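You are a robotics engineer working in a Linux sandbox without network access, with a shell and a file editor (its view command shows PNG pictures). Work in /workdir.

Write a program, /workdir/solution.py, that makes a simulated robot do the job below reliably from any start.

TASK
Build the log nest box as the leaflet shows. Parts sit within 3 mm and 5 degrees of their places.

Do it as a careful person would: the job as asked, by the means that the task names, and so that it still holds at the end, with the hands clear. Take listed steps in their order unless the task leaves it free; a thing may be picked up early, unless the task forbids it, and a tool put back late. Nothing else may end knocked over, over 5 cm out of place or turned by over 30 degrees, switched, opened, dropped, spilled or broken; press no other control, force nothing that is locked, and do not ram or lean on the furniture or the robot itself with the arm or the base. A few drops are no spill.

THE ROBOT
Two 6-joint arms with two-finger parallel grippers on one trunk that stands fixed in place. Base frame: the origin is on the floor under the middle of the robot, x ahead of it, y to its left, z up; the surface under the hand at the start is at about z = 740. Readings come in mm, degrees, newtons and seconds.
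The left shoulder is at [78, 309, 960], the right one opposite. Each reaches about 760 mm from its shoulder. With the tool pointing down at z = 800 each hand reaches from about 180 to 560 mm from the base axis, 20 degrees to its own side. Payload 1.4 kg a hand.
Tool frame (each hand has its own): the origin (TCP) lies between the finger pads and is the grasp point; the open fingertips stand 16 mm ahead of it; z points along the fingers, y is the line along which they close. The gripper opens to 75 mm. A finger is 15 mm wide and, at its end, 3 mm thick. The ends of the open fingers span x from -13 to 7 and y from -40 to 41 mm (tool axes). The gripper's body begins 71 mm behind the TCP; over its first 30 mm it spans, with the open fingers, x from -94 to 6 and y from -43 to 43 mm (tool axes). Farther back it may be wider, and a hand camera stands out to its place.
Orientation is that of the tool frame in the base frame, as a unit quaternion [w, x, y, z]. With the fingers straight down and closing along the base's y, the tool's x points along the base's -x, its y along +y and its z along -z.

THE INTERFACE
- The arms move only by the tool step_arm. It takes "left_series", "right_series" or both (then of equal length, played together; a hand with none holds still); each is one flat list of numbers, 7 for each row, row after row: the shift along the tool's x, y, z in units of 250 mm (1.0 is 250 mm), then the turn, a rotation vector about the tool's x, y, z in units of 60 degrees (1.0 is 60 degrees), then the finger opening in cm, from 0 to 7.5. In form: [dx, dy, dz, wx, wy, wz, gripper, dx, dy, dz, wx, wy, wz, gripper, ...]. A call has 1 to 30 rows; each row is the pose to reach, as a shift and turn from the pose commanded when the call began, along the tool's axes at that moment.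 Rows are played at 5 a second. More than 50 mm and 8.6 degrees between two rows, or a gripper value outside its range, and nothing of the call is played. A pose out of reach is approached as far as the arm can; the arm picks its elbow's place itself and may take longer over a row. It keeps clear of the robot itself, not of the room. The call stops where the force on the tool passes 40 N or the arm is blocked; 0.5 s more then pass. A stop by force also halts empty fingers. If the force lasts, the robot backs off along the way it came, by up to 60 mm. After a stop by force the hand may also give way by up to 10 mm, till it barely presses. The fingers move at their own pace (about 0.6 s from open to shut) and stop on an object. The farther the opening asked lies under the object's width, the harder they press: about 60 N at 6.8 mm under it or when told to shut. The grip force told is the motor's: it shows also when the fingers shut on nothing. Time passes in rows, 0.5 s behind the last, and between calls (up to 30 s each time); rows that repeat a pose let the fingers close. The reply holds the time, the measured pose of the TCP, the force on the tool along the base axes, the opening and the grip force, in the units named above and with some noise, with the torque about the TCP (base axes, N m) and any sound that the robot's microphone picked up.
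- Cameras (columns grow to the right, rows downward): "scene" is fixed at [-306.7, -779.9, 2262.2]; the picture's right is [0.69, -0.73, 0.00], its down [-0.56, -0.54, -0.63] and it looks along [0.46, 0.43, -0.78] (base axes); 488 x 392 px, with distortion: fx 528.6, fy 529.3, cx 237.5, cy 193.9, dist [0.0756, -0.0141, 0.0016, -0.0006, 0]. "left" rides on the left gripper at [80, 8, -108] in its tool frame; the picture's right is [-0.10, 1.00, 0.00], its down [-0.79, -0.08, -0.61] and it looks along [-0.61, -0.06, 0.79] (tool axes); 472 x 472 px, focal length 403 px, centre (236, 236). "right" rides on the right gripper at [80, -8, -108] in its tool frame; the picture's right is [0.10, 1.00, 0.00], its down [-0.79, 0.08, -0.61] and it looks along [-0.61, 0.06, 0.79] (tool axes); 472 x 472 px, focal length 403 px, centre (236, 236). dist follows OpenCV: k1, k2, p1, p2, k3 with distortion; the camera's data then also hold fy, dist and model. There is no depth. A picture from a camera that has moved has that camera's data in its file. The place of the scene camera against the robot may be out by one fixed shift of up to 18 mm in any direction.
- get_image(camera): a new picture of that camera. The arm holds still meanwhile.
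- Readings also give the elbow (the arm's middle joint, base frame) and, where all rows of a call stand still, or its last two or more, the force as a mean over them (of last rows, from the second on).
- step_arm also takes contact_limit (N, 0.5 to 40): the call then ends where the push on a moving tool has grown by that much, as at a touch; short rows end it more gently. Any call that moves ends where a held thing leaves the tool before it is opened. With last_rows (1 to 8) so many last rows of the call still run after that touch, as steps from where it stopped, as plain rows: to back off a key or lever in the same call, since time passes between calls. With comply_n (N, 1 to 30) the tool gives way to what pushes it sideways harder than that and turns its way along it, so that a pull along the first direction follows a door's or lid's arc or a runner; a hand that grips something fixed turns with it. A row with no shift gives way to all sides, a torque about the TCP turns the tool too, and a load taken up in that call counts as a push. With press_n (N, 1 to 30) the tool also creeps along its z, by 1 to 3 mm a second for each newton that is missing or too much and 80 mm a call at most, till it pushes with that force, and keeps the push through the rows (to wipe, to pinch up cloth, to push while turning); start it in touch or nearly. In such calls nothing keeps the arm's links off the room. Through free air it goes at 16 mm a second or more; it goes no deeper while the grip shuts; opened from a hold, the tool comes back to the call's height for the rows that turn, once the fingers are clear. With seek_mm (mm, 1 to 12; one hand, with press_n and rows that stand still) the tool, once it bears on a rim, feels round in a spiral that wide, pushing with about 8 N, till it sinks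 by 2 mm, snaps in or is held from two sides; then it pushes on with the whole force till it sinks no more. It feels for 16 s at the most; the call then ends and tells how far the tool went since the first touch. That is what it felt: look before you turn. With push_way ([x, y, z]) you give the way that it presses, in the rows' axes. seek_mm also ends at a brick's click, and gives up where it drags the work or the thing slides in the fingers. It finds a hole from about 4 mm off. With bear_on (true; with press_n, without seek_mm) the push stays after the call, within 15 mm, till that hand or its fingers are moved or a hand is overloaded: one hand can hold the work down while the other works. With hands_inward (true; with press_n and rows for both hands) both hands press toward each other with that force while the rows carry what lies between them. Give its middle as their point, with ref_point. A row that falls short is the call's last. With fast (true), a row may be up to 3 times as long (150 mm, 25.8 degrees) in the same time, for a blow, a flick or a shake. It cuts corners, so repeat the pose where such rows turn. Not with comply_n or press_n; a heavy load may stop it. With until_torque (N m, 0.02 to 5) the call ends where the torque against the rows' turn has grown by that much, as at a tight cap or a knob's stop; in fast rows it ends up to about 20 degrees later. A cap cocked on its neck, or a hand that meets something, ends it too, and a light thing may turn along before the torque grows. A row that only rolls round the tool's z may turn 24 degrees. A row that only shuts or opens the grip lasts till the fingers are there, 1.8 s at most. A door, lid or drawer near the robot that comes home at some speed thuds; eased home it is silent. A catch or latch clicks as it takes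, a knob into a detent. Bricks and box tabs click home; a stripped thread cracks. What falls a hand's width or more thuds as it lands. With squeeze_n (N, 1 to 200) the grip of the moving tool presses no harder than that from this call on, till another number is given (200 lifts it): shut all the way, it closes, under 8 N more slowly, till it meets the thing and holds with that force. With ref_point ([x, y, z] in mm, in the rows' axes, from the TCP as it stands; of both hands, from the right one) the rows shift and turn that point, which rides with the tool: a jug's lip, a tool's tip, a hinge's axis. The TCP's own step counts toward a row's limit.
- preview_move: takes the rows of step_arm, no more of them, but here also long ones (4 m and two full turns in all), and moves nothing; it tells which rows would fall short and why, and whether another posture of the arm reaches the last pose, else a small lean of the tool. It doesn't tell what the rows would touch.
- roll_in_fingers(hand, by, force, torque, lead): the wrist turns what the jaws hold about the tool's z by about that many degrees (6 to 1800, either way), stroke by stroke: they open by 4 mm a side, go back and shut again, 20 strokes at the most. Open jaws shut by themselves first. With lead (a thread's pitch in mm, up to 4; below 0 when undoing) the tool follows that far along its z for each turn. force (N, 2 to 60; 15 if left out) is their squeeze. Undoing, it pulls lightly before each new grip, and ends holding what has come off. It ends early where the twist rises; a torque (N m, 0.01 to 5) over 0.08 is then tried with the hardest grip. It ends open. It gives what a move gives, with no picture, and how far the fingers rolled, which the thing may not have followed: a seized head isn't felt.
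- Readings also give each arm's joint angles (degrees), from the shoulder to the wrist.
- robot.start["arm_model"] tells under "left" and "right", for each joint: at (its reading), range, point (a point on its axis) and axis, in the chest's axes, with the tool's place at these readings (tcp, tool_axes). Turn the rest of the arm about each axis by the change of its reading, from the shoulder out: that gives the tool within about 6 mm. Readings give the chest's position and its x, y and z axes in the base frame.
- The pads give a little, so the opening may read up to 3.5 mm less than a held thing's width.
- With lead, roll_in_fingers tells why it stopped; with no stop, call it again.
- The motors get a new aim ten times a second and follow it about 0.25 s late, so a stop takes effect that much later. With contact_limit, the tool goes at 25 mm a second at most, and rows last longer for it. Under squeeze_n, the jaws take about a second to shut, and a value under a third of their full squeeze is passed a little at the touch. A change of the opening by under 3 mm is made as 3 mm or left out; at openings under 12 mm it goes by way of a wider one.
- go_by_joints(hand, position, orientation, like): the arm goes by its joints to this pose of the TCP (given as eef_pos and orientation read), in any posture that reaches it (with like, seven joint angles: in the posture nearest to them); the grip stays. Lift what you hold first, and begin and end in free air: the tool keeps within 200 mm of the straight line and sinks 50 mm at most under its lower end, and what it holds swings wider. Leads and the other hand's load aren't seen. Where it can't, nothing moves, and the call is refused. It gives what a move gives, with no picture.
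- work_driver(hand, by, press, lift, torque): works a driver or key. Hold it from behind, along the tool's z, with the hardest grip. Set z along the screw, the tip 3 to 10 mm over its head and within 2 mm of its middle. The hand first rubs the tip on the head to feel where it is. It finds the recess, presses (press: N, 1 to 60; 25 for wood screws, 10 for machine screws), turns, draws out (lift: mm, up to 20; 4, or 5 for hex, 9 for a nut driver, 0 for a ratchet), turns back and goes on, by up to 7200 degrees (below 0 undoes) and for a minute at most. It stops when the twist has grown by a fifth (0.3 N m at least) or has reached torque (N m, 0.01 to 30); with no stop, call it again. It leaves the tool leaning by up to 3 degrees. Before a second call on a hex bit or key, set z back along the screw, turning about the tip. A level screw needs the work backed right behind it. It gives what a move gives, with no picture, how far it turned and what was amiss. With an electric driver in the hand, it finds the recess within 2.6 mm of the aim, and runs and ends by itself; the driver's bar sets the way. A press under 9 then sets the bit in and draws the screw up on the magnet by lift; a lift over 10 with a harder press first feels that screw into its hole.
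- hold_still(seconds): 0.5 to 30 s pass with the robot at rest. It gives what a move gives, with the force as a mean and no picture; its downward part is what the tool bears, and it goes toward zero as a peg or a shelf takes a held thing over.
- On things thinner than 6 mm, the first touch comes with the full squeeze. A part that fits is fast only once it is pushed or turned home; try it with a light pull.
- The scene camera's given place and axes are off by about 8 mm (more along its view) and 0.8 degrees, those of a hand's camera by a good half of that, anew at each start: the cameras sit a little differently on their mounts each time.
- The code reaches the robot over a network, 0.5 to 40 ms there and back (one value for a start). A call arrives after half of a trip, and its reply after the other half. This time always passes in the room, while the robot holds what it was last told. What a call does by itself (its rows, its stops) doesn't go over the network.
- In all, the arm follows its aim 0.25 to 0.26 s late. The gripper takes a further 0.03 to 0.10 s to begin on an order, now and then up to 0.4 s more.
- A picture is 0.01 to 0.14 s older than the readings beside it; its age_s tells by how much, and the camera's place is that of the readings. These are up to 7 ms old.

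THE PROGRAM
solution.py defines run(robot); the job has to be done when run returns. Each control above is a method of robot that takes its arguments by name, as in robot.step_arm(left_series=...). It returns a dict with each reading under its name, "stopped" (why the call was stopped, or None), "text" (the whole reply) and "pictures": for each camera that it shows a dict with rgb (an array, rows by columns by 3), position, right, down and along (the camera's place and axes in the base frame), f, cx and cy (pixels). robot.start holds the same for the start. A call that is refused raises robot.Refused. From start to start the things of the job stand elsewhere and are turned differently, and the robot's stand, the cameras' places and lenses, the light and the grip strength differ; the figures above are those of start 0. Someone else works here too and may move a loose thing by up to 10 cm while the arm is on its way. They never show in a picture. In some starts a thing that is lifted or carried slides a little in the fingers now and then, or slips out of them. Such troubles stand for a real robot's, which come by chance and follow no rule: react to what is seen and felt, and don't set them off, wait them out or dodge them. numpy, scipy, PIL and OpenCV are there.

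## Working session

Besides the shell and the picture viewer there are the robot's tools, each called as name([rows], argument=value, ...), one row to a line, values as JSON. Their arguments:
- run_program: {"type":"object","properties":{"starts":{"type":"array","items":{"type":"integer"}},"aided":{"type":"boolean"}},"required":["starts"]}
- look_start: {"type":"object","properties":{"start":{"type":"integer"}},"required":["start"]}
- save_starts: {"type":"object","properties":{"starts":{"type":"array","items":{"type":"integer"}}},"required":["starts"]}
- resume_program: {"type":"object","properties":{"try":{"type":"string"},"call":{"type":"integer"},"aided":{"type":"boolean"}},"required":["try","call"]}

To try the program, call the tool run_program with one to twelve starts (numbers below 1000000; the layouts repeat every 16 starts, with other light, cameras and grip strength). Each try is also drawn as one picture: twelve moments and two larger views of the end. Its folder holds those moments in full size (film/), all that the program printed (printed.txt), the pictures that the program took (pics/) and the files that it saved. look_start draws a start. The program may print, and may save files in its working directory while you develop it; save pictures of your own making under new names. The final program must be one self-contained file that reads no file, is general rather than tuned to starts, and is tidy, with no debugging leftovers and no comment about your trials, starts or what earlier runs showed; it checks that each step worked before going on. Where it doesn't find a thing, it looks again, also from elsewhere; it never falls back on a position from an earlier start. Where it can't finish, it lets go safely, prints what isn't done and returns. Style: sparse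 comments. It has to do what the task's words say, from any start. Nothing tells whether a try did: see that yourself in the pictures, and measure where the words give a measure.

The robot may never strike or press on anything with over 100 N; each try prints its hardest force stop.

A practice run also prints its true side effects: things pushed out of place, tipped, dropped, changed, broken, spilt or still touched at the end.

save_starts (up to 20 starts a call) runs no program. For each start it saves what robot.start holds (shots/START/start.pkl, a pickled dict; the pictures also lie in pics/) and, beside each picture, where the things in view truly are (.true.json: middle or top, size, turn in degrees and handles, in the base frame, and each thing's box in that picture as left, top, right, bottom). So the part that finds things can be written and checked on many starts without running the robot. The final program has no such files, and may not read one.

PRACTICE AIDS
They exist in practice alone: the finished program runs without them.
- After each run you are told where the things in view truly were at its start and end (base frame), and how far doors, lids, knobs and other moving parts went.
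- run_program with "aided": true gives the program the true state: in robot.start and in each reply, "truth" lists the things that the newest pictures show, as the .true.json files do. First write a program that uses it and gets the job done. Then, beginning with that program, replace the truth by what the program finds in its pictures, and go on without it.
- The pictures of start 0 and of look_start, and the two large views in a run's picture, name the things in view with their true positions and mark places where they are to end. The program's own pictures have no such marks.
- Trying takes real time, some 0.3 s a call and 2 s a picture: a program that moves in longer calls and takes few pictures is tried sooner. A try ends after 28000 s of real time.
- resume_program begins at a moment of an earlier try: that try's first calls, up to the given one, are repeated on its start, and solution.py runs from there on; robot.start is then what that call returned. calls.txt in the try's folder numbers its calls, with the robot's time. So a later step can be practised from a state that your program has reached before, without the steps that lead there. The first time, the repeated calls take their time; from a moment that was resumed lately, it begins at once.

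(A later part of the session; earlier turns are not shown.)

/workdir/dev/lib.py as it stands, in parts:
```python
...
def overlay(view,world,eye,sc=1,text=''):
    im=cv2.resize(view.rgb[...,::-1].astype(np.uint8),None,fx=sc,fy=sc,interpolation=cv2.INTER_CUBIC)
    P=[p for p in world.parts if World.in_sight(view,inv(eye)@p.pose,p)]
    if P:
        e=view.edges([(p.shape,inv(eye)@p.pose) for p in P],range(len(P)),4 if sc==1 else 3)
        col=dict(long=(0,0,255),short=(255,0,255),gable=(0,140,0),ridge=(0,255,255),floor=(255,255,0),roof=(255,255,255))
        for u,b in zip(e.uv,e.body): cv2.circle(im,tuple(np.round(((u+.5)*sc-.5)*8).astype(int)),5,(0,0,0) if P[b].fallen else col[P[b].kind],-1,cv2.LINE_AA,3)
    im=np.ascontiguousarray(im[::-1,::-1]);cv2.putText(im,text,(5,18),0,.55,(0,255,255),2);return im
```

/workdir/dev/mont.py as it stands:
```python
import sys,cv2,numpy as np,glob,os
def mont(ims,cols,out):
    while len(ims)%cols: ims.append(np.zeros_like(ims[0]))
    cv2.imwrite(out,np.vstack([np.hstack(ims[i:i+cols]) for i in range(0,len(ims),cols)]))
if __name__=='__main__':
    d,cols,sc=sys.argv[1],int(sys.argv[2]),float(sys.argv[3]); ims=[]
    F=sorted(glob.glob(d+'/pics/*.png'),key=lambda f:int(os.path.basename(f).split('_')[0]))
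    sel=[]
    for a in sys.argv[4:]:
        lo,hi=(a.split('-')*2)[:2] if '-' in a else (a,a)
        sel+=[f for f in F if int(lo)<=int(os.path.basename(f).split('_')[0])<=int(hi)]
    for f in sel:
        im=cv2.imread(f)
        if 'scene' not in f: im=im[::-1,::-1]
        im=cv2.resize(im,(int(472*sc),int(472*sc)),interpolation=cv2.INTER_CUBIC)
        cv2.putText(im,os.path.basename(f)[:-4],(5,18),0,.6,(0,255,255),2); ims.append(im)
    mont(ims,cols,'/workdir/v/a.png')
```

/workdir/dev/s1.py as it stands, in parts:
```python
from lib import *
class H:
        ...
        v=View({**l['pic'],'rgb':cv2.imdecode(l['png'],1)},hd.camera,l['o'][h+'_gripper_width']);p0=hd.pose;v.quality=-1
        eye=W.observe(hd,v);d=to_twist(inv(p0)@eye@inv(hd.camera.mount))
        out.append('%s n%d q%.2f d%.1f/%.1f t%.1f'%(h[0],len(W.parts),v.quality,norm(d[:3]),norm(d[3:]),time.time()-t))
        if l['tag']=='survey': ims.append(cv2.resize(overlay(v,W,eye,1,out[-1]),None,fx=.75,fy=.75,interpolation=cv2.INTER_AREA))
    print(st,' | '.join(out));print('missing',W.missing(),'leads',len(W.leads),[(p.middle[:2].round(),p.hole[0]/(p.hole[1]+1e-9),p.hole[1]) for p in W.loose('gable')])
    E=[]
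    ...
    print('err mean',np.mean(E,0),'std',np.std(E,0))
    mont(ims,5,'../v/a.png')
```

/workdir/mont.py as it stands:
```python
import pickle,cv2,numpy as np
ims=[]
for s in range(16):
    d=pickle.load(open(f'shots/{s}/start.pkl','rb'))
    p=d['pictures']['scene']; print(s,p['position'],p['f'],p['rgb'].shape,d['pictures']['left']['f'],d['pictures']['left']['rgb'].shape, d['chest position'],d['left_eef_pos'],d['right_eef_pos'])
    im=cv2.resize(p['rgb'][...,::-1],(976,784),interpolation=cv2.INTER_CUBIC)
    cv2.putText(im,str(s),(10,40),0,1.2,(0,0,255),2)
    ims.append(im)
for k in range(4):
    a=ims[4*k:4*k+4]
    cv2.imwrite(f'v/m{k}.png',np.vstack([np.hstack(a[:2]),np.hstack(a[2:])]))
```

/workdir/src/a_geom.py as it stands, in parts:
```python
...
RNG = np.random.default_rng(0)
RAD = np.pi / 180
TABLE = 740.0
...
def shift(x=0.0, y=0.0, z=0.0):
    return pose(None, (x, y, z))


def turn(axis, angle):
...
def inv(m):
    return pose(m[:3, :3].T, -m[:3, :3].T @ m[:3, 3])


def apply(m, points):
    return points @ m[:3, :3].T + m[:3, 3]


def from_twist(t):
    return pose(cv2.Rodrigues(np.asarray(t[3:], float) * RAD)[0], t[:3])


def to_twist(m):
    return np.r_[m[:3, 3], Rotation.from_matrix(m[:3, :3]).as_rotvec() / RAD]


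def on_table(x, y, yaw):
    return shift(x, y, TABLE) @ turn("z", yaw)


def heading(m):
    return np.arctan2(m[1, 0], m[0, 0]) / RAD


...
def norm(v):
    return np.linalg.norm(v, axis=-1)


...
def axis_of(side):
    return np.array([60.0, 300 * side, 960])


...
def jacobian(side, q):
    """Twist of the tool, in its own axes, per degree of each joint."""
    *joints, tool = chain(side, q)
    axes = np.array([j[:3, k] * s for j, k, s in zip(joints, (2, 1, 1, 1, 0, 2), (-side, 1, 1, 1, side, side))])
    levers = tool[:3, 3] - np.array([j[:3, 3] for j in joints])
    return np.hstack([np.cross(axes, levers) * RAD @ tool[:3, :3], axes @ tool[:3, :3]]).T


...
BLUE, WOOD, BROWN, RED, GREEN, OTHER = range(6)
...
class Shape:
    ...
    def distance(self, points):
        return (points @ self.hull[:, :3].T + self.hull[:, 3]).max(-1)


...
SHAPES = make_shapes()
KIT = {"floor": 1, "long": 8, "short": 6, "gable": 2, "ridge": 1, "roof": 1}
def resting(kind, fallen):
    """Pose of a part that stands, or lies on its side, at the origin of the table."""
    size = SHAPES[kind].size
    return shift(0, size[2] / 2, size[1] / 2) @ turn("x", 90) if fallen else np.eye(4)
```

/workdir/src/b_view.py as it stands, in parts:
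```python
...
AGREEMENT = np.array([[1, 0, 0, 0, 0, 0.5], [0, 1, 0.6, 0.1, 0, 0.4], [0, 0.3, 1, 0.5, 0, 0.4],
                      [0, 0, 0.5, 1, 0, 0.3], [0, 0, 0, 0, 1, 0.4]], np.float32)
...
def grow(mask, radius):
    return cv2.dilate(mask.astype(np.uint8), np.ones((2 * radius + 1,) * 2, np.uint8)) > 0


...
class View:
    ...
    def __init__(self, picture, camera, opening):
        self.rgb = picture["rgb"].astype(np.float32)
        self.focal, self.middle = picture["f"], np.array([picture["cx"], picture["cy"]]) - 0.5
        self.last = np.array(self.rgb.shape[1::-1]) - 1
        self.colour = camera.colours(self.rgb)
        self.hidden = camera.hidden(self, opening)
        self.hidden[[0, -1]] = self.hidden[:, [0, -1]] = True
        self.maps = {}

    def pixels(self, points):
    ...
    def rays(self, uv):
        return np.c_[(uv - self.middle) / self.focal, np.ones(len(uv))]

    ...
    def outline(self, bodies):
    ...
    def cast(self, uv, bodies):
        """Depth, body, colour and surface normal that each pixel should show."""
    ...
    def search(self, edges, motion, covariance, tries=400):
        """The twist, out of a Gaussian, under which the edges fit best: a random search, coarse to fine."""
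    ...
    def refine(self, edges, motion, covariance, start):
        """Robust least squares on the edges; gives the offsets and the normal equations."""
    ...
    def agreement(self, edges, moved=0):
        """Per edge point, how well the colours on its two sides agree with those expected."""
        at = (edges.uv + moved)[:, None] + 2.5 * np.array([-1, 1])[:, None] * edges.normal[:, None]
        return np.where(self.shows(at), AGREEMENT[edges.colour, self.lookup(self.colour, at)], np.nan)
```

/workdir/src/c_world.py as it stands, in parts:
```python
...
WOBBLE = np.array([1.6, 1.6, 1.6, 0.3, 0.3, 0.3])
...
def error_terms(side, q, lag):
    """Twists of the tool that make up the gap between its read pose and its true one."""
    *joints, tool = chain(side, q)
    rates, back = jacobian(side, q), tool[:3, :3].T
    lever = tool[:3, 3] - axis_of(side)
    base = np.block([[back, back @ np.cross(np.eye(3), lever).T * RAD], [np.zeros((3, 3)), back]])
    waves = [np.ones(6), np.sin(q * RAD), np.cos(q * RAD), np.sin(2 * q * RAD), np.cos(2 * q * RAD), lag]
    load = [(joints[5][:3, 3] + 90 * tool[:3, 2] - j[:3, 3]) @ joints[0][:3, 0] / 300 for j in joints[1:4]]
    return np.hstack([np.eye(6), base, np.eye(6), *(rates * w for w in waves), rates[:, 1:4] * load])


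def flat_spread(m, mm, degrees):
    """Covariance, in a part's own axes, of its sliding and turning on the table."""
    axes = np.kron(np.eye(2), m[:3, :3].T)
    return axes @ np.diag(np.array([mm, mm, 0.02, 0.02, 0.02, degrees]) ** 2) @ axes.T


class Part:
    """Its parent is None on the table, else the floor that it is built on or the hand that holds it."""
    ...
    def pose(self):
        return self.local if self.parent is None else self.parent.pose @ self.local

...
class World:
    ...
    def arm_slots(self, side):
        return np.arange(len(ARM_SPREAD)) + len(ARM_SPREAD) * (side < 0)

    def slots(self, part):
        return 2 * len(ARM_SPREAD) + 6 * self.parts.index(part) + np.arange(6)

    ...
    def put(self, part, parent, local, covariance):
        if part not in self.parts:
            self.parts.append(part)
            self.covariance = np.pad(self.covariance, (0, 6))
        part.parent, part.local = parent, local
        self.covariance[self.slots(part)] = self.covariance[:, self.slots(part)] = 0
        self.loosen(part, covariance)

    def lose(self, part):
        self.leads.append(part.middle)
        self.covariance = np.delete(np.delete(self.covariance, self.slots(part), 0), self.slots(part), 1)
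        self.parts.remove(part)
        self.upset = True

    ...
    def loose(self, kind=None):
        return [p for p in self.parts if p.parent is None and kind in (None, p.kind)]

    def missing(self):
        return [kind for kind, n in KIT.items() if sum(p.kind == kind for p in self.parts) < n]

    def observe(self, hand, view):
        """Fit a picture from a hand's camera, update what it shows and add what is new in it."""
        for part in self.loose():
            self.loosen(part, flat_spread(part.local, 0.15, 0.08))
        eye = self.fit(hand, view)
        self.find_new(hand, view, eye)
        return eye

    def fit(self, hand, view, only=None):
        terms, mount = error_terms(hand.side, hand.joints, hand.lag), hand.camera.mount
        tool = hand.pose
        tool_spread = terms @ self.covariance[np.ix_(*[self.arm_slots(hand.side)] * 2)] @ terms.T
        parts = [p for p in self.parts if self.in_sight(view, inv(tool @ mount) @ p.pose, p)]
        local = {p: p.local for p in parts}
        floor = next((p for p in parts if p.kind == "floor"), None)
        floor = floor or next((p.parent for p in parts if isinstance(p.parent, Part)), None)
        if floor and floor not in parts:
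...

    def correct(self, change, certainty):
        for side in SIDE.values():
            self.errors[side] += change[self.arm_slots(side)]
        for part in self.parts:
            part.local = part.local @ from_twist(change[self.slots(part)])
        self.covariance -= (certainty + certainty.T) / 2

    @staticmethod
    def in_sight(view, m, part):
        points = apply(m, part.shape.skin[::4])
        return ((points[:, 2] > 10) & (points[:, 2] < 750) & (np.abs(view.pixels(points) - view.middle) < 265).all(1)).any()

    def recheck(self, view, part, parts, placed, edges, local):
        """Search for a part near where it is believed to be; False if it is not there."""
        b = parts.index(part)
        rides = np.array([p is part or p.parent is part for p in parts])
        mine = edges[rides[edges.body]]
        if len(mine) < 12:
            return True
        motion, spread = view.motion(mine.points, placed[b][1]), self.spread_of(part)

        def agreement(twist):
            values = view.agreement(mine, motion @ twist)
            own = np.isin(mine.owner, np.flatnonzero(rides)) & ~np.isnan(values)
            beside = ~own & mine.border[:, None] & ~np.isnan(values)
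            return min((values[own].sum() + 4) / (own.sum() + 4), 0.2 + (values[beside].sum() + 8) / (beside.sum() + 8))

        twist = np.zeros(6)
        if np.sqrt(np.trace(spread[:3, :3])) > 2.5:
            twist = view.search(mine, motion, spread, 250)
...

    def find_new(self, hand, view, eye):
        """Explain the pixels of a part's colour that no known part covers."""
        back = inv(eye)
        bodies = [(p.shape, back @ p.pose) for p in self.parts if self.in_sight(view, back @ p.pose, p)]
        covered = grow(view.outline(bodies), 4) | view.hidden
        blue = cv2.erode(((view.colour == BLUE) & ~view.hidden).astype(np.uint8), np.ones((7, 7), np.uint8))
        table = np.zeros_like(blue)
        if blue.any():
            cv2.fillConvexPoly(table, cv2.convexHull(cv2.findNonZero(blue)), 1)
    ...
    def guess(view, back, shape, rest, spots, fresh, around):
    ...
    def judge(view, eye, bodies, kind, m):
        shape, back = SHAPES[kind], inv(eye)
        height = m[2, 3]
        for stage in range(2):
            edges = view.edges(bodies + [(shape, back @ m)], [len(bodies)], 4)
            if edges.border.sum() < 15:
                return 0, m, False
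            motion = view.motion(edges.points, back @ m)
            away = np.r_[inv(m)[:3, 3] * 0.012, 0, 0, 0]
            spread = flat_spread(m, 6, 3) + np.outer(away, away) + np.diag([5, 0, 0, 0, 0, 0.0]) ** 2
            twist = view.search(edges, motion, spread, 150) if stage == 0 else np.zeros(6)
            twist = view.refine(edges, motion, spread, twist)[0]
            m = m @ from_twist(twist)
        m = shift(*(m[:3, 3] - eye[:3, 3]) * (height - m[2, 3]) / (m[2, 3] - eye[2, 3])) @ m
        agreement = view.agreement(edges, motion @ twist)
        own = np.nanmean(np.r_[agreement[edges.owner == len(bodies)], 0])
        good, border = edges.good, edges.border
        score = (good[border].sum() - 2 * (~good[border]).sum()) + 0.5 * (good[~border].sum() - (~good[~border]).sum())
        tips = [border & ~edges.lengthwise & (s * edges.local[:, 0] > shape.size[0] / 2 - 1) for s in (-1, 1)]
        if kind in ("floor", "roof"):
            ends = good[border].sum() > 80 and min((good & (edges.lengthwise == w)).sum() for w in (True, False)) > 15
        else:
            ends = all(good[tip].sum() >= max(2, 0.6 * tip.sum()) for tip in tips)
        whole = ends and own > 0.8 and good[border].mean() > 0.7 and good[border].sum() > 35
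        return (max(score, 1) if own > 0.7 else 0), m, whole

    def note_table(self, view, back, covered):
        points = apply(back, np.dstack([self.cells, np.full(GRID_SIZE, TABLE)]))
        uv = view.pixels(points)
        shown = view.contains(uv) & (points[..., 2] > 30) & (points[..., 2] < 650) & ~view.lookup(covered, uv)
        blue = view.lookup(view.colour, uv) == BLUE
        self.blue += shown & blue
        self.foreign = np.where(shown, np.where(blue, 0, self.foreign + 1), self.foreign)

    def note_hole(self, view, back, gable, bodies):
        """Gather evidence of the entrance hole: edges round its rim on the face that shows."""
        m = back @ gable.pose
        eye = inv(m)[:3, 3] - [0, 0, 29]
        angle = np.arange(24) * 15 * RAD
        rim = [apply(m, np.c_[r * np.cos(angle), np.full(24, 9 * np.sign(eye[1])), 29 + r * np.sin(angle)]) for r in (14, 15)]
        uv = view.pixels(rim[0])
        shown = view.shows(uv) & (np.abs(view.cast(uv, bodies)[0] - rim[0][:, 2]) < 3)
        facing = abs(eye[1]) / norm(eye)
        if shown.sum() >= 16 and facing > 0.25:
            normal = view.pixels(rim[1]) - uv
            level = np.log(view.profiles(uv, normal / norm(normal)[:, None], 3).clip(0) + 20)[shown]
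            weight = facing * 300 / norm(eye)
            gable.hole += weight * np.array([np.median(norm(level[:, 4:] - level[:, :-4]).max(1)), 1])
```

View /workdir/v/a.png

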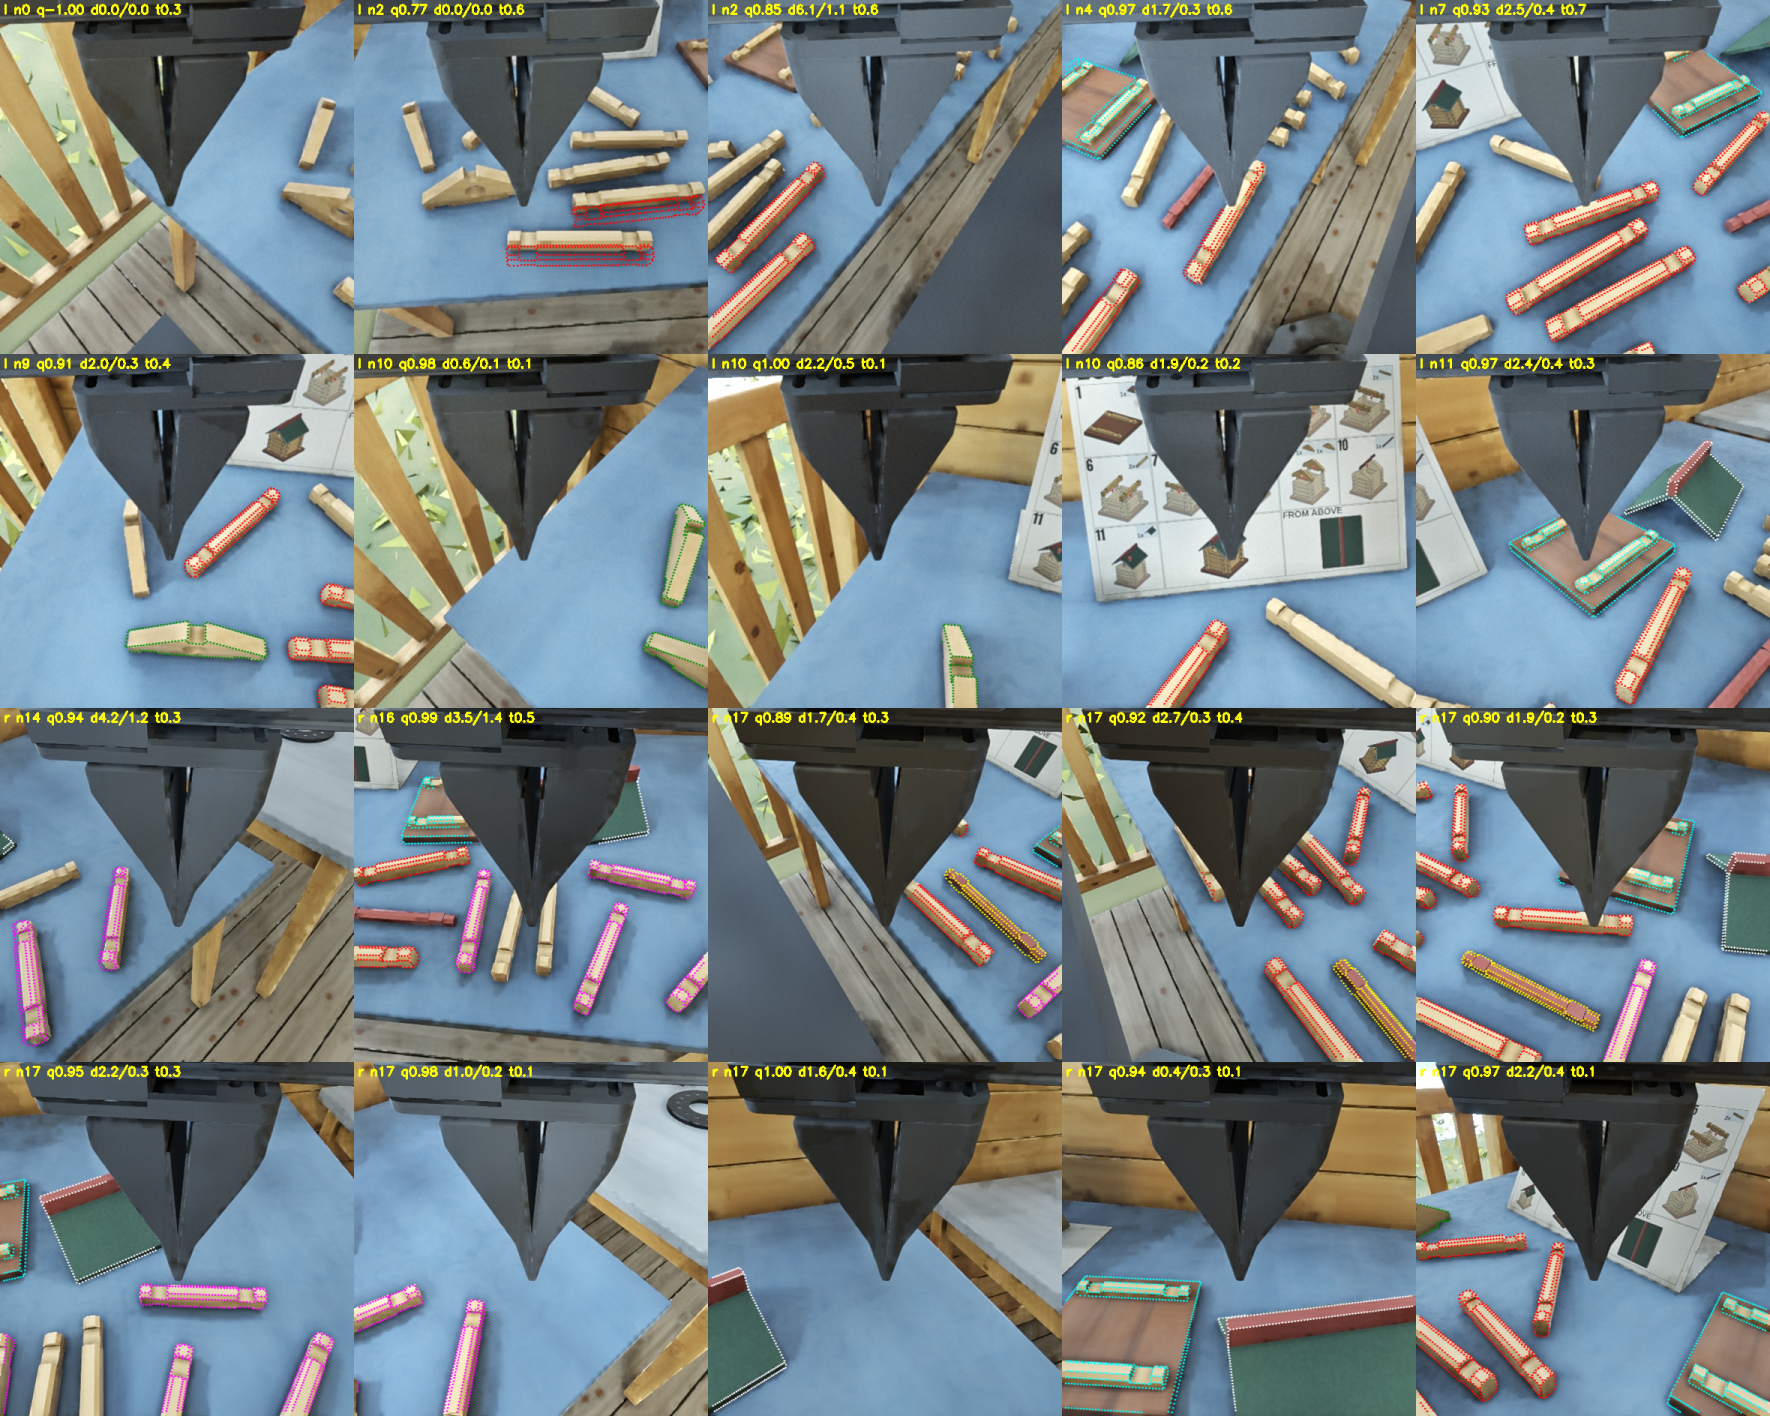

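```bash
cd /workdir; python3 - <<'E'
s=open('/workdir/src/c_world.py').read()
def rep(a,b,n=1):
    global s
    assert s.count(a)>=1,a
    s=s.replace(a,b)
rep('''        eye = self.fit(hand, view)
        self.find_new(hand, view, eye)
        return eye
''','''        self.fit(hand, view)
        self.find_new(hand, view)

    def tool_spread(self, hand):
        terms = error_terms(hand.side, hand.joints, hand.lag)
        return terms @ self.covariance[np.ix_(*[self.arm_slots(hand.side)] * 2)] @ terms.T
''')
a=s.index('    def fit(self');b=s.index('    def correct(self')
s=s[:a]+'''    def fit(self, hand, view, new=None, new_pose=None):
        """Update the filter from the edges of all parts in sight, or from those of one new part."""
        tool, mount = hand.pose, hand.camera.mount
        view.eye = tool @ mount
        parts = [p for p in self.parts if self.in_sight(view, p) or p is new]
        floor = next((p.parent for p in parts if isinstance(p.parent, Part)), None)
        parts += [floor] * (floor is not None and floor not in parts)
        local = {p: new_pose if p is new else p.local for p in parts}
        held = np.array([p.parent is hand for p in parts])

        def bodies():
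            frames = {None: inv(tool @ mount), hand: inv(mount)}
            if floor:
                frames[floor] = frames[None] @ local[floor]
            return [(p.shape, frames[p.parent] @ local[p] if p.parent in frames else frames[None] @ p.pose) for p in parts]

        def visible():
            return view.edges(bodies(), [parts.index(new)] if new else range(len(parts)))

        for part in () if new else self.parts:
            part.seen = 0
        if not parts:
            return
        edges = visible()
        if not new:
            fixed = edges[~held[edges.body]]
            if len(fixed) > 15:
                spread = self.tool_spread(hand) + np.diag((0.7 * WOBBLE) ** 2)
                tool = tool @ from_twist(view.search(fixed, -view.motion(fixed.points, inv(mount)), spread))
                edges = visible()
            placed = bodies()
            for part in parts:
                if part.parent in (None, hand) and not self.recheck(view, part, parts, placed, edges, local):
                    if part.parent is None and not any(p.parent is part for p in self.parts):
                        self.lose(part)
                        return self.fit(hand, view)
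            edges = visible()
        if len(edges) < 10:
            return

        placed, size = bodies(), 6 + 6 * len(parts)
        motion, link = np.zeros((len(edges), 2, size)), np.zeros((size, len(self.covariance)))
        link[:6, self.arm_slots(hand.side)] = error_terms(hand.side, hand.joints, hand.lag)
        motion[:, :, :6] = -view.motion(edges.points, inv(mount)) * ~held[edges.body, None, None]
        for b, part in enumerate(parts):
            link[6 + 6 * b + np.arange(6), self.slots(part)] = 1
            moves = np.array([p is part or p.parent is part for p in parts])[edges.body]
            motion[moves, :, 6 + 6 * b:12 + 6 * b] = view.motion(edges.points[moves], placed[b][1])
        start = np.r_[to_twist(inv(hand.pose) @ tool), *(to_twist(inv(p.local) @ local[p]) for p in parts)]
        edges.uv = edges.uv - motion @ start
        shared = self.covariance @ link.T
        spread = link @ shared + np.diag(np.r_[0.2 * WOBBLE, np.zeros(size - 6)] ** 2)
        x, information, pull = view.refine(edges, motion, spread, start)
        for b, part in enumerate(parts):
            mine = edges.body == b
            if mine.any():
                part.seen, part.quality = mine.sum(), edges.good[mine].mean()
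        quality = edges.good[edges.border].mean() if edges.border.any() else 0
        view.quality = view.quality if new else quality
        if quality > 0.5:
            view.eye = hand.pose @ from_twist(x[:6]) @ mount
            gain = shared @ np.linalg.inv(np.eye(size) + information @ spread)
            self.correct(gain @ pull, gain @ information @ shared.T)

'''+s[b:]
rep('''    def in_sight(view, m, part):
        points = apply(m, part.shape.skin[::4])''','''    def in_sight(view, part):
        points = apply(inv(view.eye) @ part.pose, part.shape.skin[::4])''')
a=s.index('    def find_new(self');b=s.index('    @staticmethod\n    def guess')
s=s[:a]+'''    def bodies(self, view):
        return [(p.shape, inv(view.eye) @ p.pose) for p in self.parts if self.in_sight(view, p)]

    def find_new(self, hand, view):
        """Explain the pixels of a part's colour that no known part covers."""
        covered = grow(view.outline(self.bodies(view)), 4) | view.hidden
        blue = cv2.erode(((view.colour == BLUE) & ~view.hidden).astype(np.uint8), np.ones((7, 7), np.uint8))
        table = np.zeros_like(blue)
        if blue.any():
            cv2.fillConvexPoly(table, cv2.convexHull(cv2.findNonZero(blue)), 1)
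        todo = (view.colour != BLUE) & (view.colour != OTHER) & ~covered & grow(table, 6)
        for _ in range(12):
            solid = cv2.morphologyEx(todo.astype(np.uint8), cv2.MORPH_OPEN, np.ones((5, 5), np.uint8))
            count, labels, stats, _ = cv2.connectedComponentsWithStats(solid)
            if count < 2 or stats[1:, 4].max() < 350:
                break
            blob = labels == 1 + stats[1:, 4].argmax()
            found = self.identify(hand, view, blob, todo, covered) if (grow(blob, 8) & (blue > 0)).sum() > 30 else None
            if not found:
                todo &= ~blob
                continue
            part, seen_at, sure = found
            taken = grow(view.outline([(part.shape, inv(view.eye) @ seen_at)]), 4)
            todo &= ~(taken if (taken & blob).sum() > 150 else blob)
            if sure and all(self.overlap(part, p) < 0.15 for p in self.parts):
                self.put(part, None, part.local, flat_spread(part.local, 40, 10))
                self.fit(hand, view, part, seen_at)
                self.leads = [at for at in self.leads if part.shape.distance(apply(inv(part.pose), at)) > 12]
                covered |= taken
            else:
                self.leads.append(part.middle)
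        self.note_table(view, covered)
        for part in self.loose("gable"):
            self.note_hole(view, part)

    @staticmethod
    def overlap(a, b):
        return (b.shape.distance(apply(inv(b.pose) @ a.pose, a.shape.inner)) < -1).mean()

    def identify(self, hand, view, blob, todo, covered):
        """The part that best explains a blob, its pose as seen, and whether enough of it shows to be sure."""
        share, eye = np.bincount(view.colour[blob], minlength=6) / blob.sum(), view.eye
        kinds = (["long", "short", "gable"] * int(share[WOOD] > 0.3) + ["floor"] * int(share[BROWN] > 0.25)
                 + ["ridge"] * int(share[RED] > 0.3) + ["roof"] * int(share[GREEN] > 0.1))
        fresh = AGREEMENT[:, view.colour] * todo
        fresh[:, covered] = 0.45
        around = np.where(covered, 0.5, view.colour == BLUE)
        seeds = view.rays(np.argwhere(blob)[RNG.integers(blob.sum(), size=900), ::-1]) @ eye[:3, :3].T
        bodies, tool_spread, results = self.bodies(view), self.tool_spread(hand), []
        for kind, fallen in itertools.product(kinds, (False, True)):
            if KIT[kind] == 1 and kind not in self.missing() or fallen and (not self.upset or kind in ("floor", "roof")):
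                continue
            shape, rest = SHAPES[kind], resting(kind, fallen)
            height = TABLE + apply(rest, shape.centre)[2] * 1.3
            spots = eye[:2, 3] + seeds[:, :2] * (height - eye[2, 3]) / np.minimum(seeds[:, 2:], -0.2)
            if np.median(norm(spots - eye[:2, 3])) > 520:
                continue
            m = self.guess(view, inv(eye), shape, rest, spots, fresh, around)
            carry = adjoint(inv(m) @ hand.pose)
            score, seen_at, whole = self.judge(view, bodies, kind, m, carry @ tool_spread @ carry.T)
            ray = seen_at[:3, 3] - eye[:3, 3]
            x, y, _ = eye[:3, 3] + ray * (m[2, 3] - eye[2, 3]) / ray[2]
            flat = shift(x, y, m[2, 3]) @ turn("z", heading(seen_at)) @ pose(rest[:3, :3])
            results.append((score, Part(kind, flat, fallen), seen_at, whole))
        results.sort(key=lambda r: -r[0])
        if not results or results[0][0] <= 0:
            return None
        score, part, seen_at, whole = results[0]
        return part, seen_at, whole and all(r[0] < 0.85 * score or not r[3] for r in results[1:])

'''+s[b:]
a=s.index('    @staticmethod\n    def judge');b=s.index('        agreement = view.agreement(edges, motion @ twist)\n        own = np.nanmean')
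s=s[:a]+'''    @staticmethod
    def judge(view, bodies, kind, m, doubt):
        """Fit a guessed part to the picture; gives a score, the pose, and whether both of its ends show."""
        shape, back, guessed = SHAPES[kind], inv(view.eye), m
        spread = flat_spread(m, 6, 3) + doubt + np.diag([5, 0, 0, 0, 0, 0.0]) ** 2
        for stage in range(2):
            edges = view.edges(bodies + [(shape, back @ m)], [len(bodies)], 4)
            if edges.border.sum() < 15:
                return 0, m, False
            motion = view.motion(edges.points, back @ m)
            twist = view.search(edges, motion, spread, 150) if stage == 0 else to_twist(inv(guessed) @ m)
            edges.uv = edges.uv - stage * motion @ twist
            twist = view.refine(edges, motion, spread, twist)[0]
            m = guessed @ from_twist(twist)
'''+s[b:]
rep('''    def note_table(self, view, back, covered):
        points = apply(back, ''','''    def note_table(self, view, covered):
        points = apply(inv(view.eye), ''')
rep('''    def note_hole(self, view, back, gable, bodies):''','''    def note_hole(self, view, gable):''')
rep('''        m = back @ gable.pose\n''','''        m = inv(view.eye) @ gable.pose\n''')
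rep('view.cast(uv, bodies)[0]','view.cast(uv, self.bodies(view))[0]')
open('/workdir/src/c_world.py','w').write(s)
s=open('/workdir/src/b_view.py').read()
rep("        self.maps = {}\n","        self.maps, self.eye, self.quality = {}, None, 0.0\n")
open('/workdir/src/b_view.py','w').write(s)
s=open('/workdir/src/a_geom.py').read()
rep('''def on_table(''','''def adjoint(m):
    """Carries a twist in the frame m over to the frame that m is given in."""
    r = m[:3, :3]
    return np.block([[r, np.cross(m[:3, 3], r.T).T * RAD], [np.zeros((3, 3)), r]])


def on_table(''')
open('/workdir/src/a_geom.py','w').write(s)
s=open('/workdir/src/c_world.py').read()
rep('''    rates, back = jacobian(side, q), tool[:3, :3].T
    lever = tool[:3, 3] - axis_of(side)
    base = np.block([[back, back @ np.cross(np.eye(3), lever).T * RAD], [np.zeros((3, 3)), back]])
''','''    rates, base = jacobian(side, q), adjoint(inv(tool) @ pose(None, axis_of(side)))
''')
open('/workdir/src/c_world.py','w').write(s)
s=open('/workdir/dev/lib.py').read()
rep("World.in_sight(view,inv(eye)@p.pose,p)","World.in_sight(view,p)")
open('/workdir/dev/lib.py','w').write(s)
s=open('/workdir/dev/s1.py').read()
rep("eye=W.observe(hd,v);","W.observe(hd,v);eye=v.eye;")
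rep("print(st,' | '.join(out))","print(st,' | '.join(out[:6]+out[25:29]))")
open('/workdir/dev/s1.py','w').write(s)
E
cd dev; python3 s1.py 0 12 5 2
```

```text
0 l n0 q-1.00 d0.0/0.0 t0.2 | l n3 q-1.00 d3.1/1.3 t0.6 | l n3 q0.97 d4.3/0.9 t0.2 | l n4 q0.98 d0.4/0.2 t0.4 | l n5 q0.95 d4.0/0.4 t0.9 | l n6 q0.97 d2.1/0.3 t0.6 | r n10 q-1.00 d0.0/0.0 t0.2 | r n13 q0.96 d7.6/2.9 t0.4 | r n13 q0.97 d5.2/0.3 t0.2 | r n13 q0.94 d2.1/0.2 t0.2
missing ['long', 'short'] leads 17 [(array([451., 440.]), np.float64(0.43672287318858727), np.float64(0.3006012564679943)), (array([740., 496.]), np.float64(0.0553790963398048), np.float64(0.8068659031739864))]
BAD short log [ 459. -311.    4.] short [  5.06 -72.71   9.7 ]
BAD long log [360.  27. -85.] ridge [ 78.99  24.77 -25.11]
err mean [4.47 7.17 0.68] std [3.71 2.56 0.27]
12 l n0 q-1.00 d0.0/0.0 t0.4 | l n3 q-1.00 d6.5/2.7 t0.7 | l n3 q0.86 d5.2/1.4 t0.4 | l n5 q0.80 d1.0/0.9 t0.6 | l n7 q0.95 d3.1/0.3 t0.6 | l n9 q0.95 d2.6/0.3 t0.4 | r n14 q0.91 d2.1/1.6 t0.3 | r n16 q0.99 d2.8/1.3 t0.5 | r n17 q0.96 d1.6/0.4 t0.4 | r n17 q0.92 d2.4/0.3 t0.4
missing ['short'] leads 14 [(array([399., 379.]), np.float64(0.15690371324151767), np.float64(0.22413009494423616)), (array([517., 481.]), np.float64(0.0), np.float64(0.0))]
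BAD short log [ 397. -257.   -5.] short [ 8.41 55.22  7.26]
BAD short log [ 409. -304.   -1.] short [-41.23 -68.98 -19.76]
err mean [-2.74  5.98  1.09] std [5.17 2.33 0.22]
5 l n0 q-1.00 d0.0/0.0 t0.2 | l n3 q-1.00 d4.8/2.1 t0.9 | l n4 q0.96 d2.4/1.5 t0.7 | l n6 q0.99 d0.7/0.5 t0.6 | l n8 q0.99 d1.0/0.2 t0.8 | l n8 q0.90 d0.9/0.2 t0.5 | r n12 q-1.00 d0.0/0.0 t0.3 | r n17 q0.93 d5.4/7.1 t0.7 | r n17 q0.96 d4.8/0.8 t0.4 | r n17 q0.86 d5.5/0.5 t0.7
missing ['short'] leads 19 [(array([356., 387.]), np.float64(0.3220735777175898), np.float64(0.28835252005856243)), (array([658., 364.]), np.float64(0.04884355624634285), np.float64(1.460067692225021))]
BAD short log [ 328. -523.  102.] short [ 20.75 162.19  78.94]
err mean [8.65 1.67 0.3 ] std [2.09 1.92 0.26]
2 l n0 q-1.00 d0.0/0.0 t0.1 | l n2 q-1.00 d9.5/3.6 t0.7 | l n2 q1.00 d7.4/1.5 t0.6 | l n4 q-1.00 d2.2/1.0 t0.7 | l n5 q0.93 d2.1/0.4 t0.6 | l n6 q0.87 d1.0/0.2 t0.5 | r n10 q1.00 d6.7/4.0 t0.5 | r n11 q0.96 d15.0/0.8 t0.5 | r n12 q0.97 d4.5/0.7 t0.6 | r n12 q0.97 d4.8/0.3 t0.2
missing ['long', 'short', 'gable'] leads 22 [(array([608., 362.]), np.float64(0.05427810165216952), np.float64(0.45269323803466155))]
BAD long log [316. 169. -73.] long [ 87.13  42.63 -15.08]
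BAD short log [ 345. -297.    7.] short [ 13.37 -71.94  -0.36]
BAD short log [ 467. -586.  -91.] short [-118.01   44.27   67.05]
BAD holed gable [398. 404. -23.] long [   5.13 -192.37  -65.08]
err mean [  5.17 -14.44  -1.81] std [8.15 2.92 0.3 ]
```

View /workdir/v/a.png

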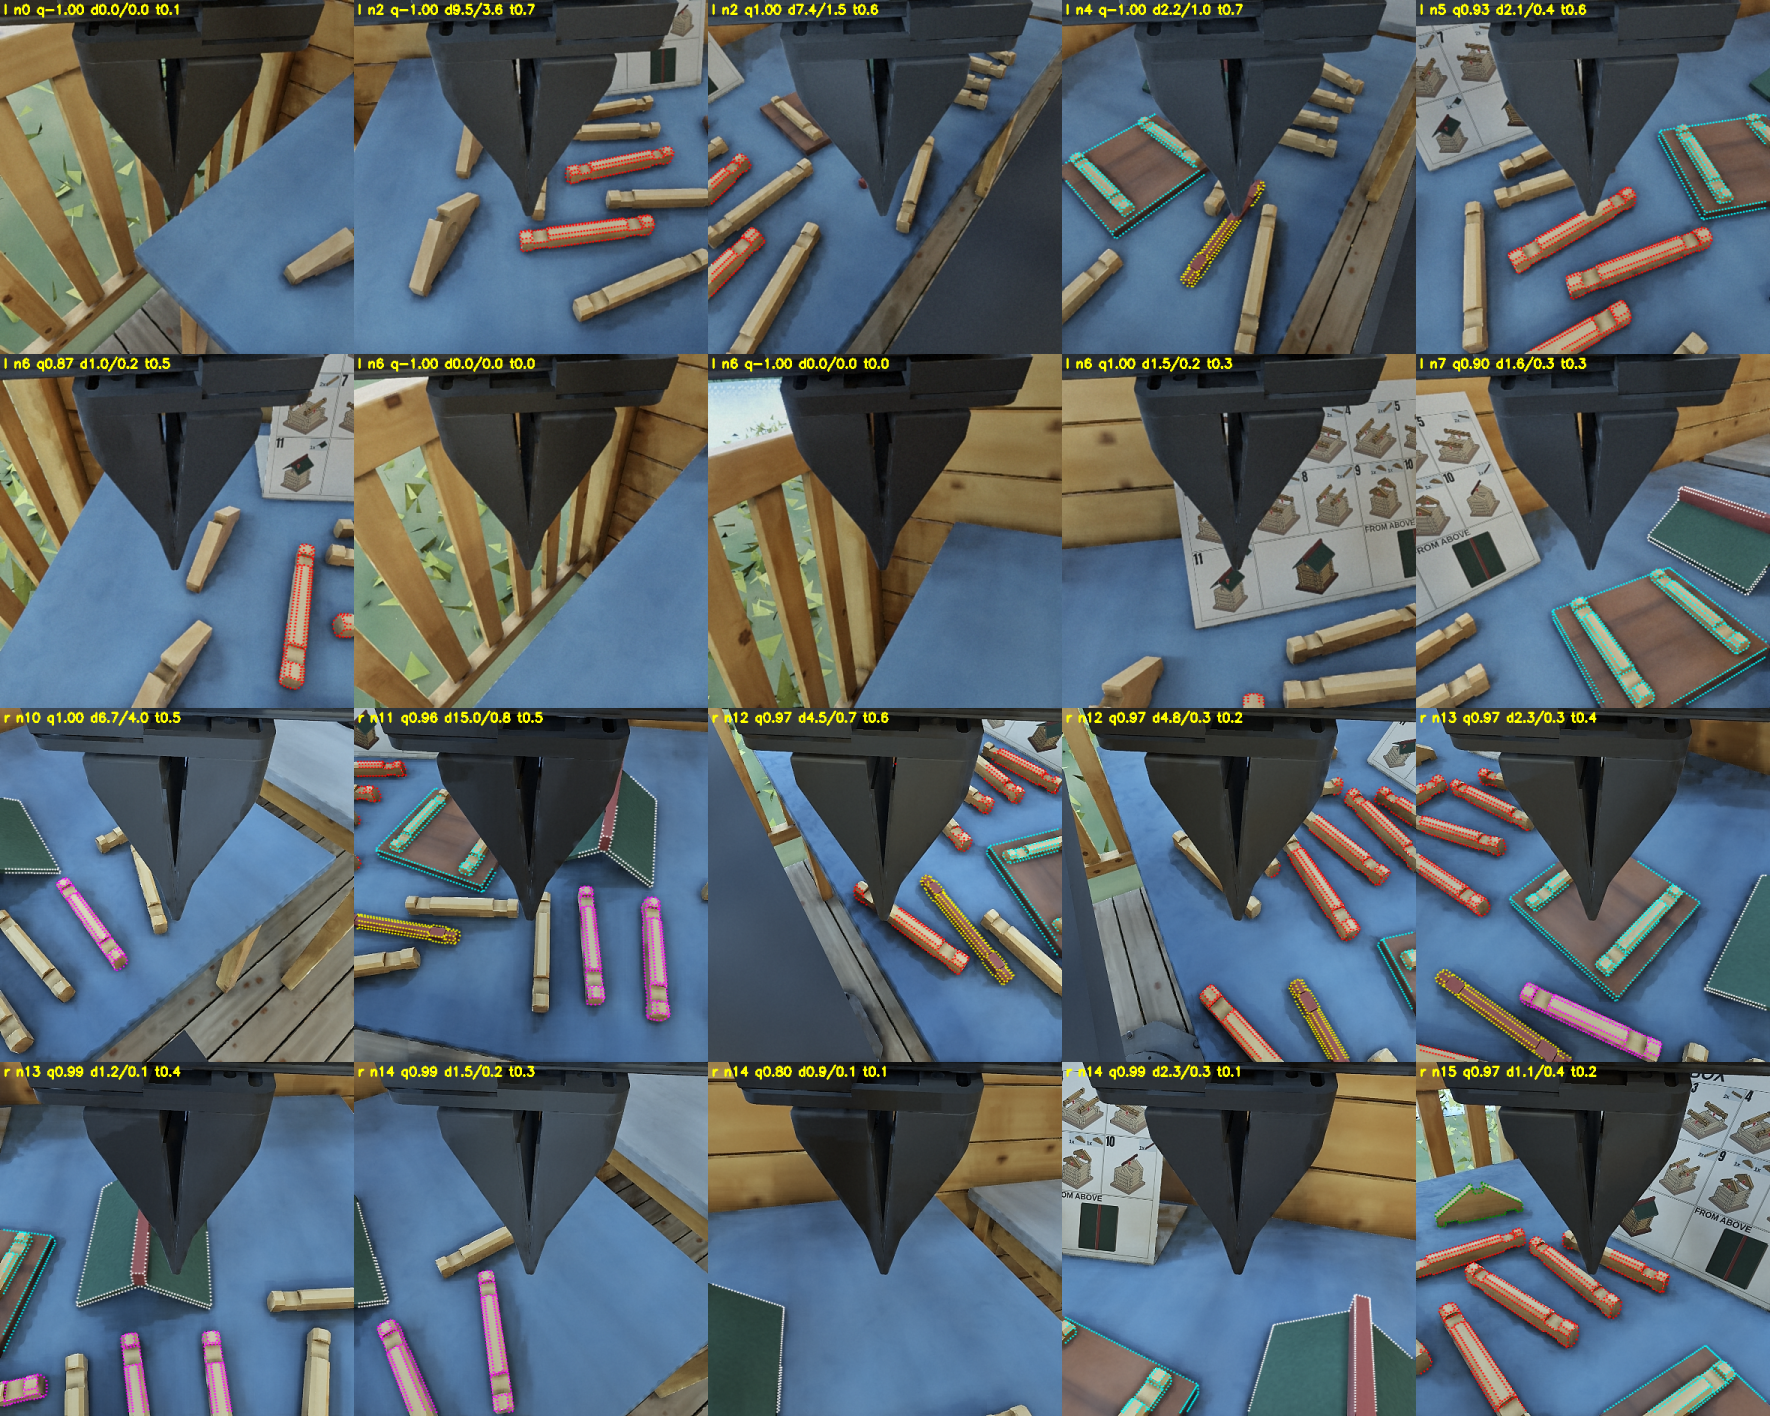

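```bash
cd /workdir/dev; cat > s2.py <<'E'
import lib
from lib import *
src=open('/workdir/src/c_world.py').read().replace("        return (max(score, 1)","        DBG.append((view,kind,edges,motion@twist,'%s s%d own%.2f g%.2f i%.2f %s'%(kind[0],score,own,good[border].mean(),good[~border].mean(),[(int(good[t].sum()),int(t.sum())) for t in tips])))\n        return (max(score, 1)")
DBG=lib.DBG=[];exec(src,lib.__dict__);World=lib.World
exec(open('s1.py').read().replace('from lib import *',''))
views=[]
for d in DBG:
    if d[0] not in views: views.append(d[0])
ims=[]
for v,kind,e,mv,t in DBG:
    if views.index(v) not in (1,5): continue
    u=e.uv+mv;c=u.mean(0).round().astype(int).clip(90,381);im=cv2.resize(v.rgb[c[1]-90:c[1]+90,c[0]-90:c[0]+90,::-1].astype(np.uint8),None,fx=1.6,fy=1.6)
    for a,g in zip(u,e.good): cv2.circle(im,tuple(((a-c+90.5)*1.6-.5).round().astype(int)),1,(0,255,0) if g else (0,0,255),-1)
    im=np.ascontiguousarray(im[::-1,::-1]);cv2.putText(im,t,(2,14),0,.38,(0,255,255),1);ims.append(im)
mont(ims[:18],6,'../v/a.png')
E
python3 s2.py 2 >/dev/null
```

```text
(no output)
```

View /workdir/v/a.png

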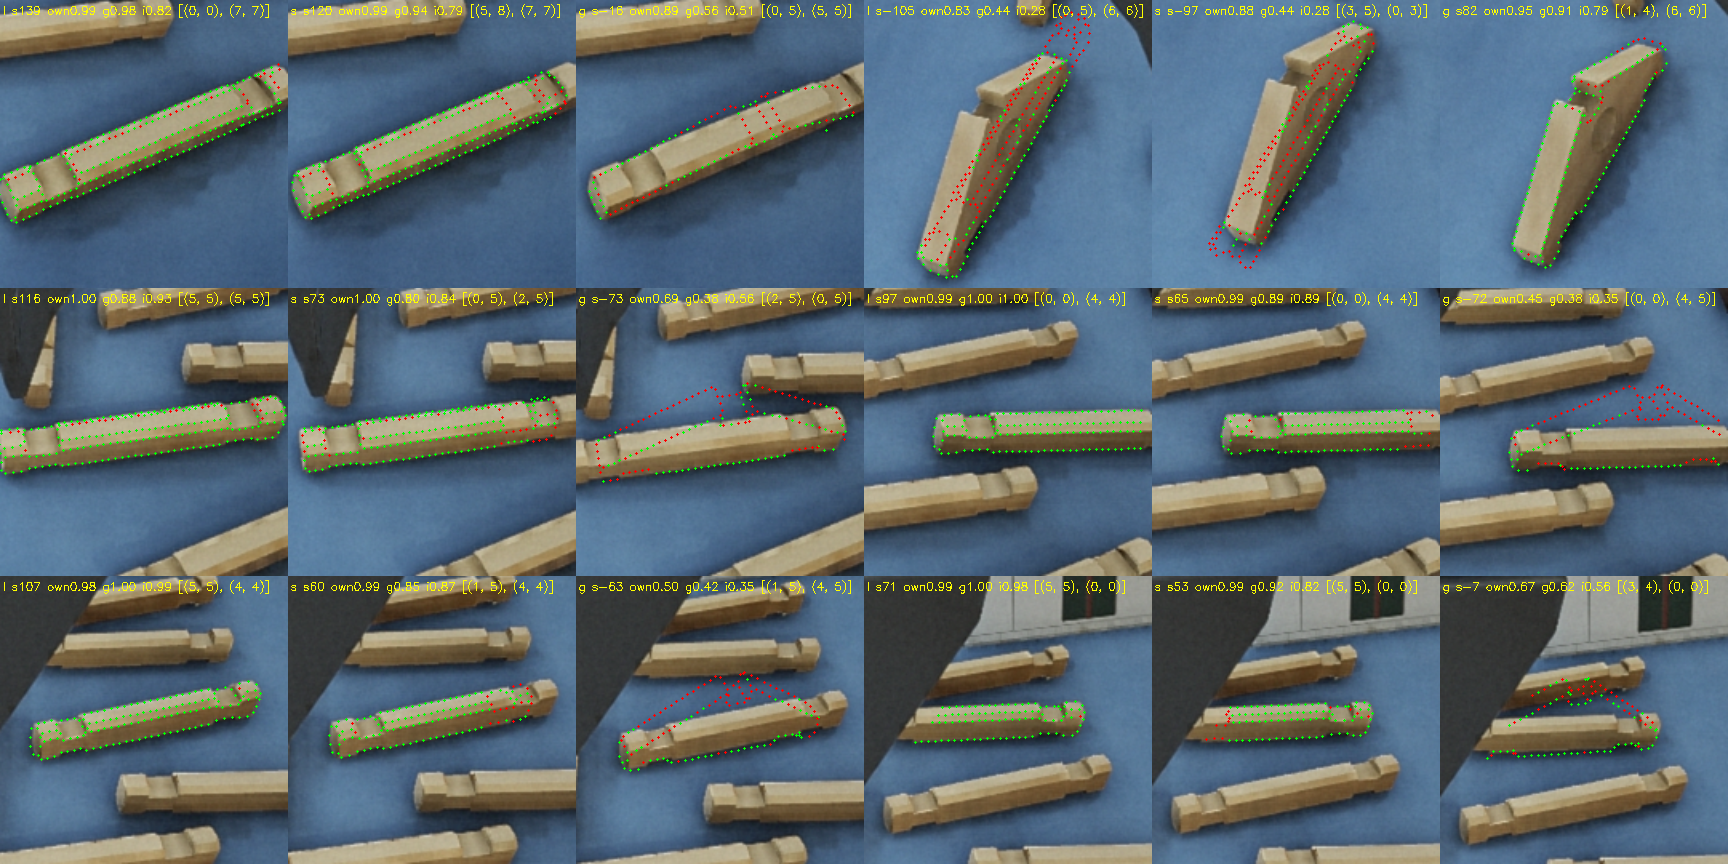

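```bash
cd /workdir; python3 - <<'E'
s=open('/workdir/src/c_world.py').read()
a=s.index('        if kind in ("floor", "roof"):\n            ends =');b=s.index('        whole = ends and')
s=s[:a]+'''        if kind in ("floor", "roof", "gable"):
            ends = good[border].sum() > 70 and min((good & (edges.lengthwise == w)).sum() for w in (True, False)) > 8
        else:
            clear = good & (agreement > 0.5).all(1)
            ends = all(clear[tip].sum() >= max(2, 0.5 * tip.sum()) for tip in tips)
'''+s[b:]
open('/workdir/src/c_world.py','w').write(s)
E
cd dev; cat >> s1.py <<'E'
    for sd in (1,-1):
        x=W.errors[sd];sg=np.sqrt(np.diag(W.covariance))[W.arm_slots(sd)];print('lag coef',x[48:54],sg[48:54],'off',x[18:24],'sag',x[54:])
E
python3 s1.py 0 12 5 2 | grep -E "lag|missing" | cut -c1-170
```

```text
missing ['long', 'short'] leads 34 [(array([452., 441.]), np.float64(0.4411293551543081), np.float64(0.3004174861587877)), (array([741., 495.]), np.float64(0.055301347173
lag coef [-0.19 -0.05 -0.02 -0.01 -0.09 -0.02] [0.03 0.02 0.02 0.05 0.04 0.05] off [ 0.02 -0.12  0.33 -0.39  0.89 -0.03] sag [ 0.13  0.04 -0.01]
lag coef [-0.14 -0.02 -0.01 -0.    0.06  0.07] [0.17 0.09 0.08 0.11 0.15 0.13] off [ 0.33 -0.42 -0.3  -1.06 -0.43  1.4 ] sag [0.2  0.02 0.06]
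missing ['long', 'short'] leads 32 [(array([401., 380.]), np.float64(0.15860560466250792), np.float64(0.22614720488534915)), (array([519., 482.]), np.float64(0.0), np.flo
lag coef [-0.18 -0.07 -0.02 -0.01 -0.06 -0.04] [0.02 0.02 0.02 0.03 0.03 0.04] off [-0.28  0.36  0.15  1.46  1.44  1.2 ] sag [0.18 0.14 0.14]
lag coef [-0.05  0.03 -0.01  0.02 -0.   -0.  ] [0.11 0.08 0.08 0.11 0.12 0.14] off [ 0.56  0.04 -0.1  -0.66 -0.55 -0.36] sag [0.21 0.04 0.09]
missing ['short', 'ridge'] leads 25 [(array([355., 387.]), np.float64(0.3220735777174537), np.float64(0.28831739313795035)), (array([657., 364.]), np.float64(0.0488404664
lag coef [-0.19 -0.04 -0.02  0.01 -0.09 -0.05] [0.03 0.02 0.02 0.04 0.05 0.05] off [-0.02  0.06 -0.13 -0.97  1.31  1.39] sag [0.13 0.06 0.08]
lag coef [ 0.05  0.02 -0.02 -0.06  0.03 -0.03] [0.11 0.08 0.08 0.11 0.11 0.11] off [ 0.08 -0.48  0.22 -2.13 -0.83 -4.17] sag [0.15 0.06 0.04]
missing ['long', 'short', 'gable'] leads 26 [(array([416., 395.]), np.float64(0.26895984922341526), np.float64(0.3166299369691761))]
lag coef [-0.17 -0.03 -0.03  0.   -0.08  0.01] [0.02 0.02 0.02 0.03 0.04 0.05] off [ 1.49 -0.1  -0.51 -2.9   0.36  1.14] sag [0.07 0.   0.04]
lag coef [-0.13  0.   -0.02 -0.03  0.06 -0.02] [0.12 0.07 0.08 0.1  0.11 0.14] off [-1.12  0.09  0.29  1.02  0.06 -3.78] sag [0.3  0.1  0.12]
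```

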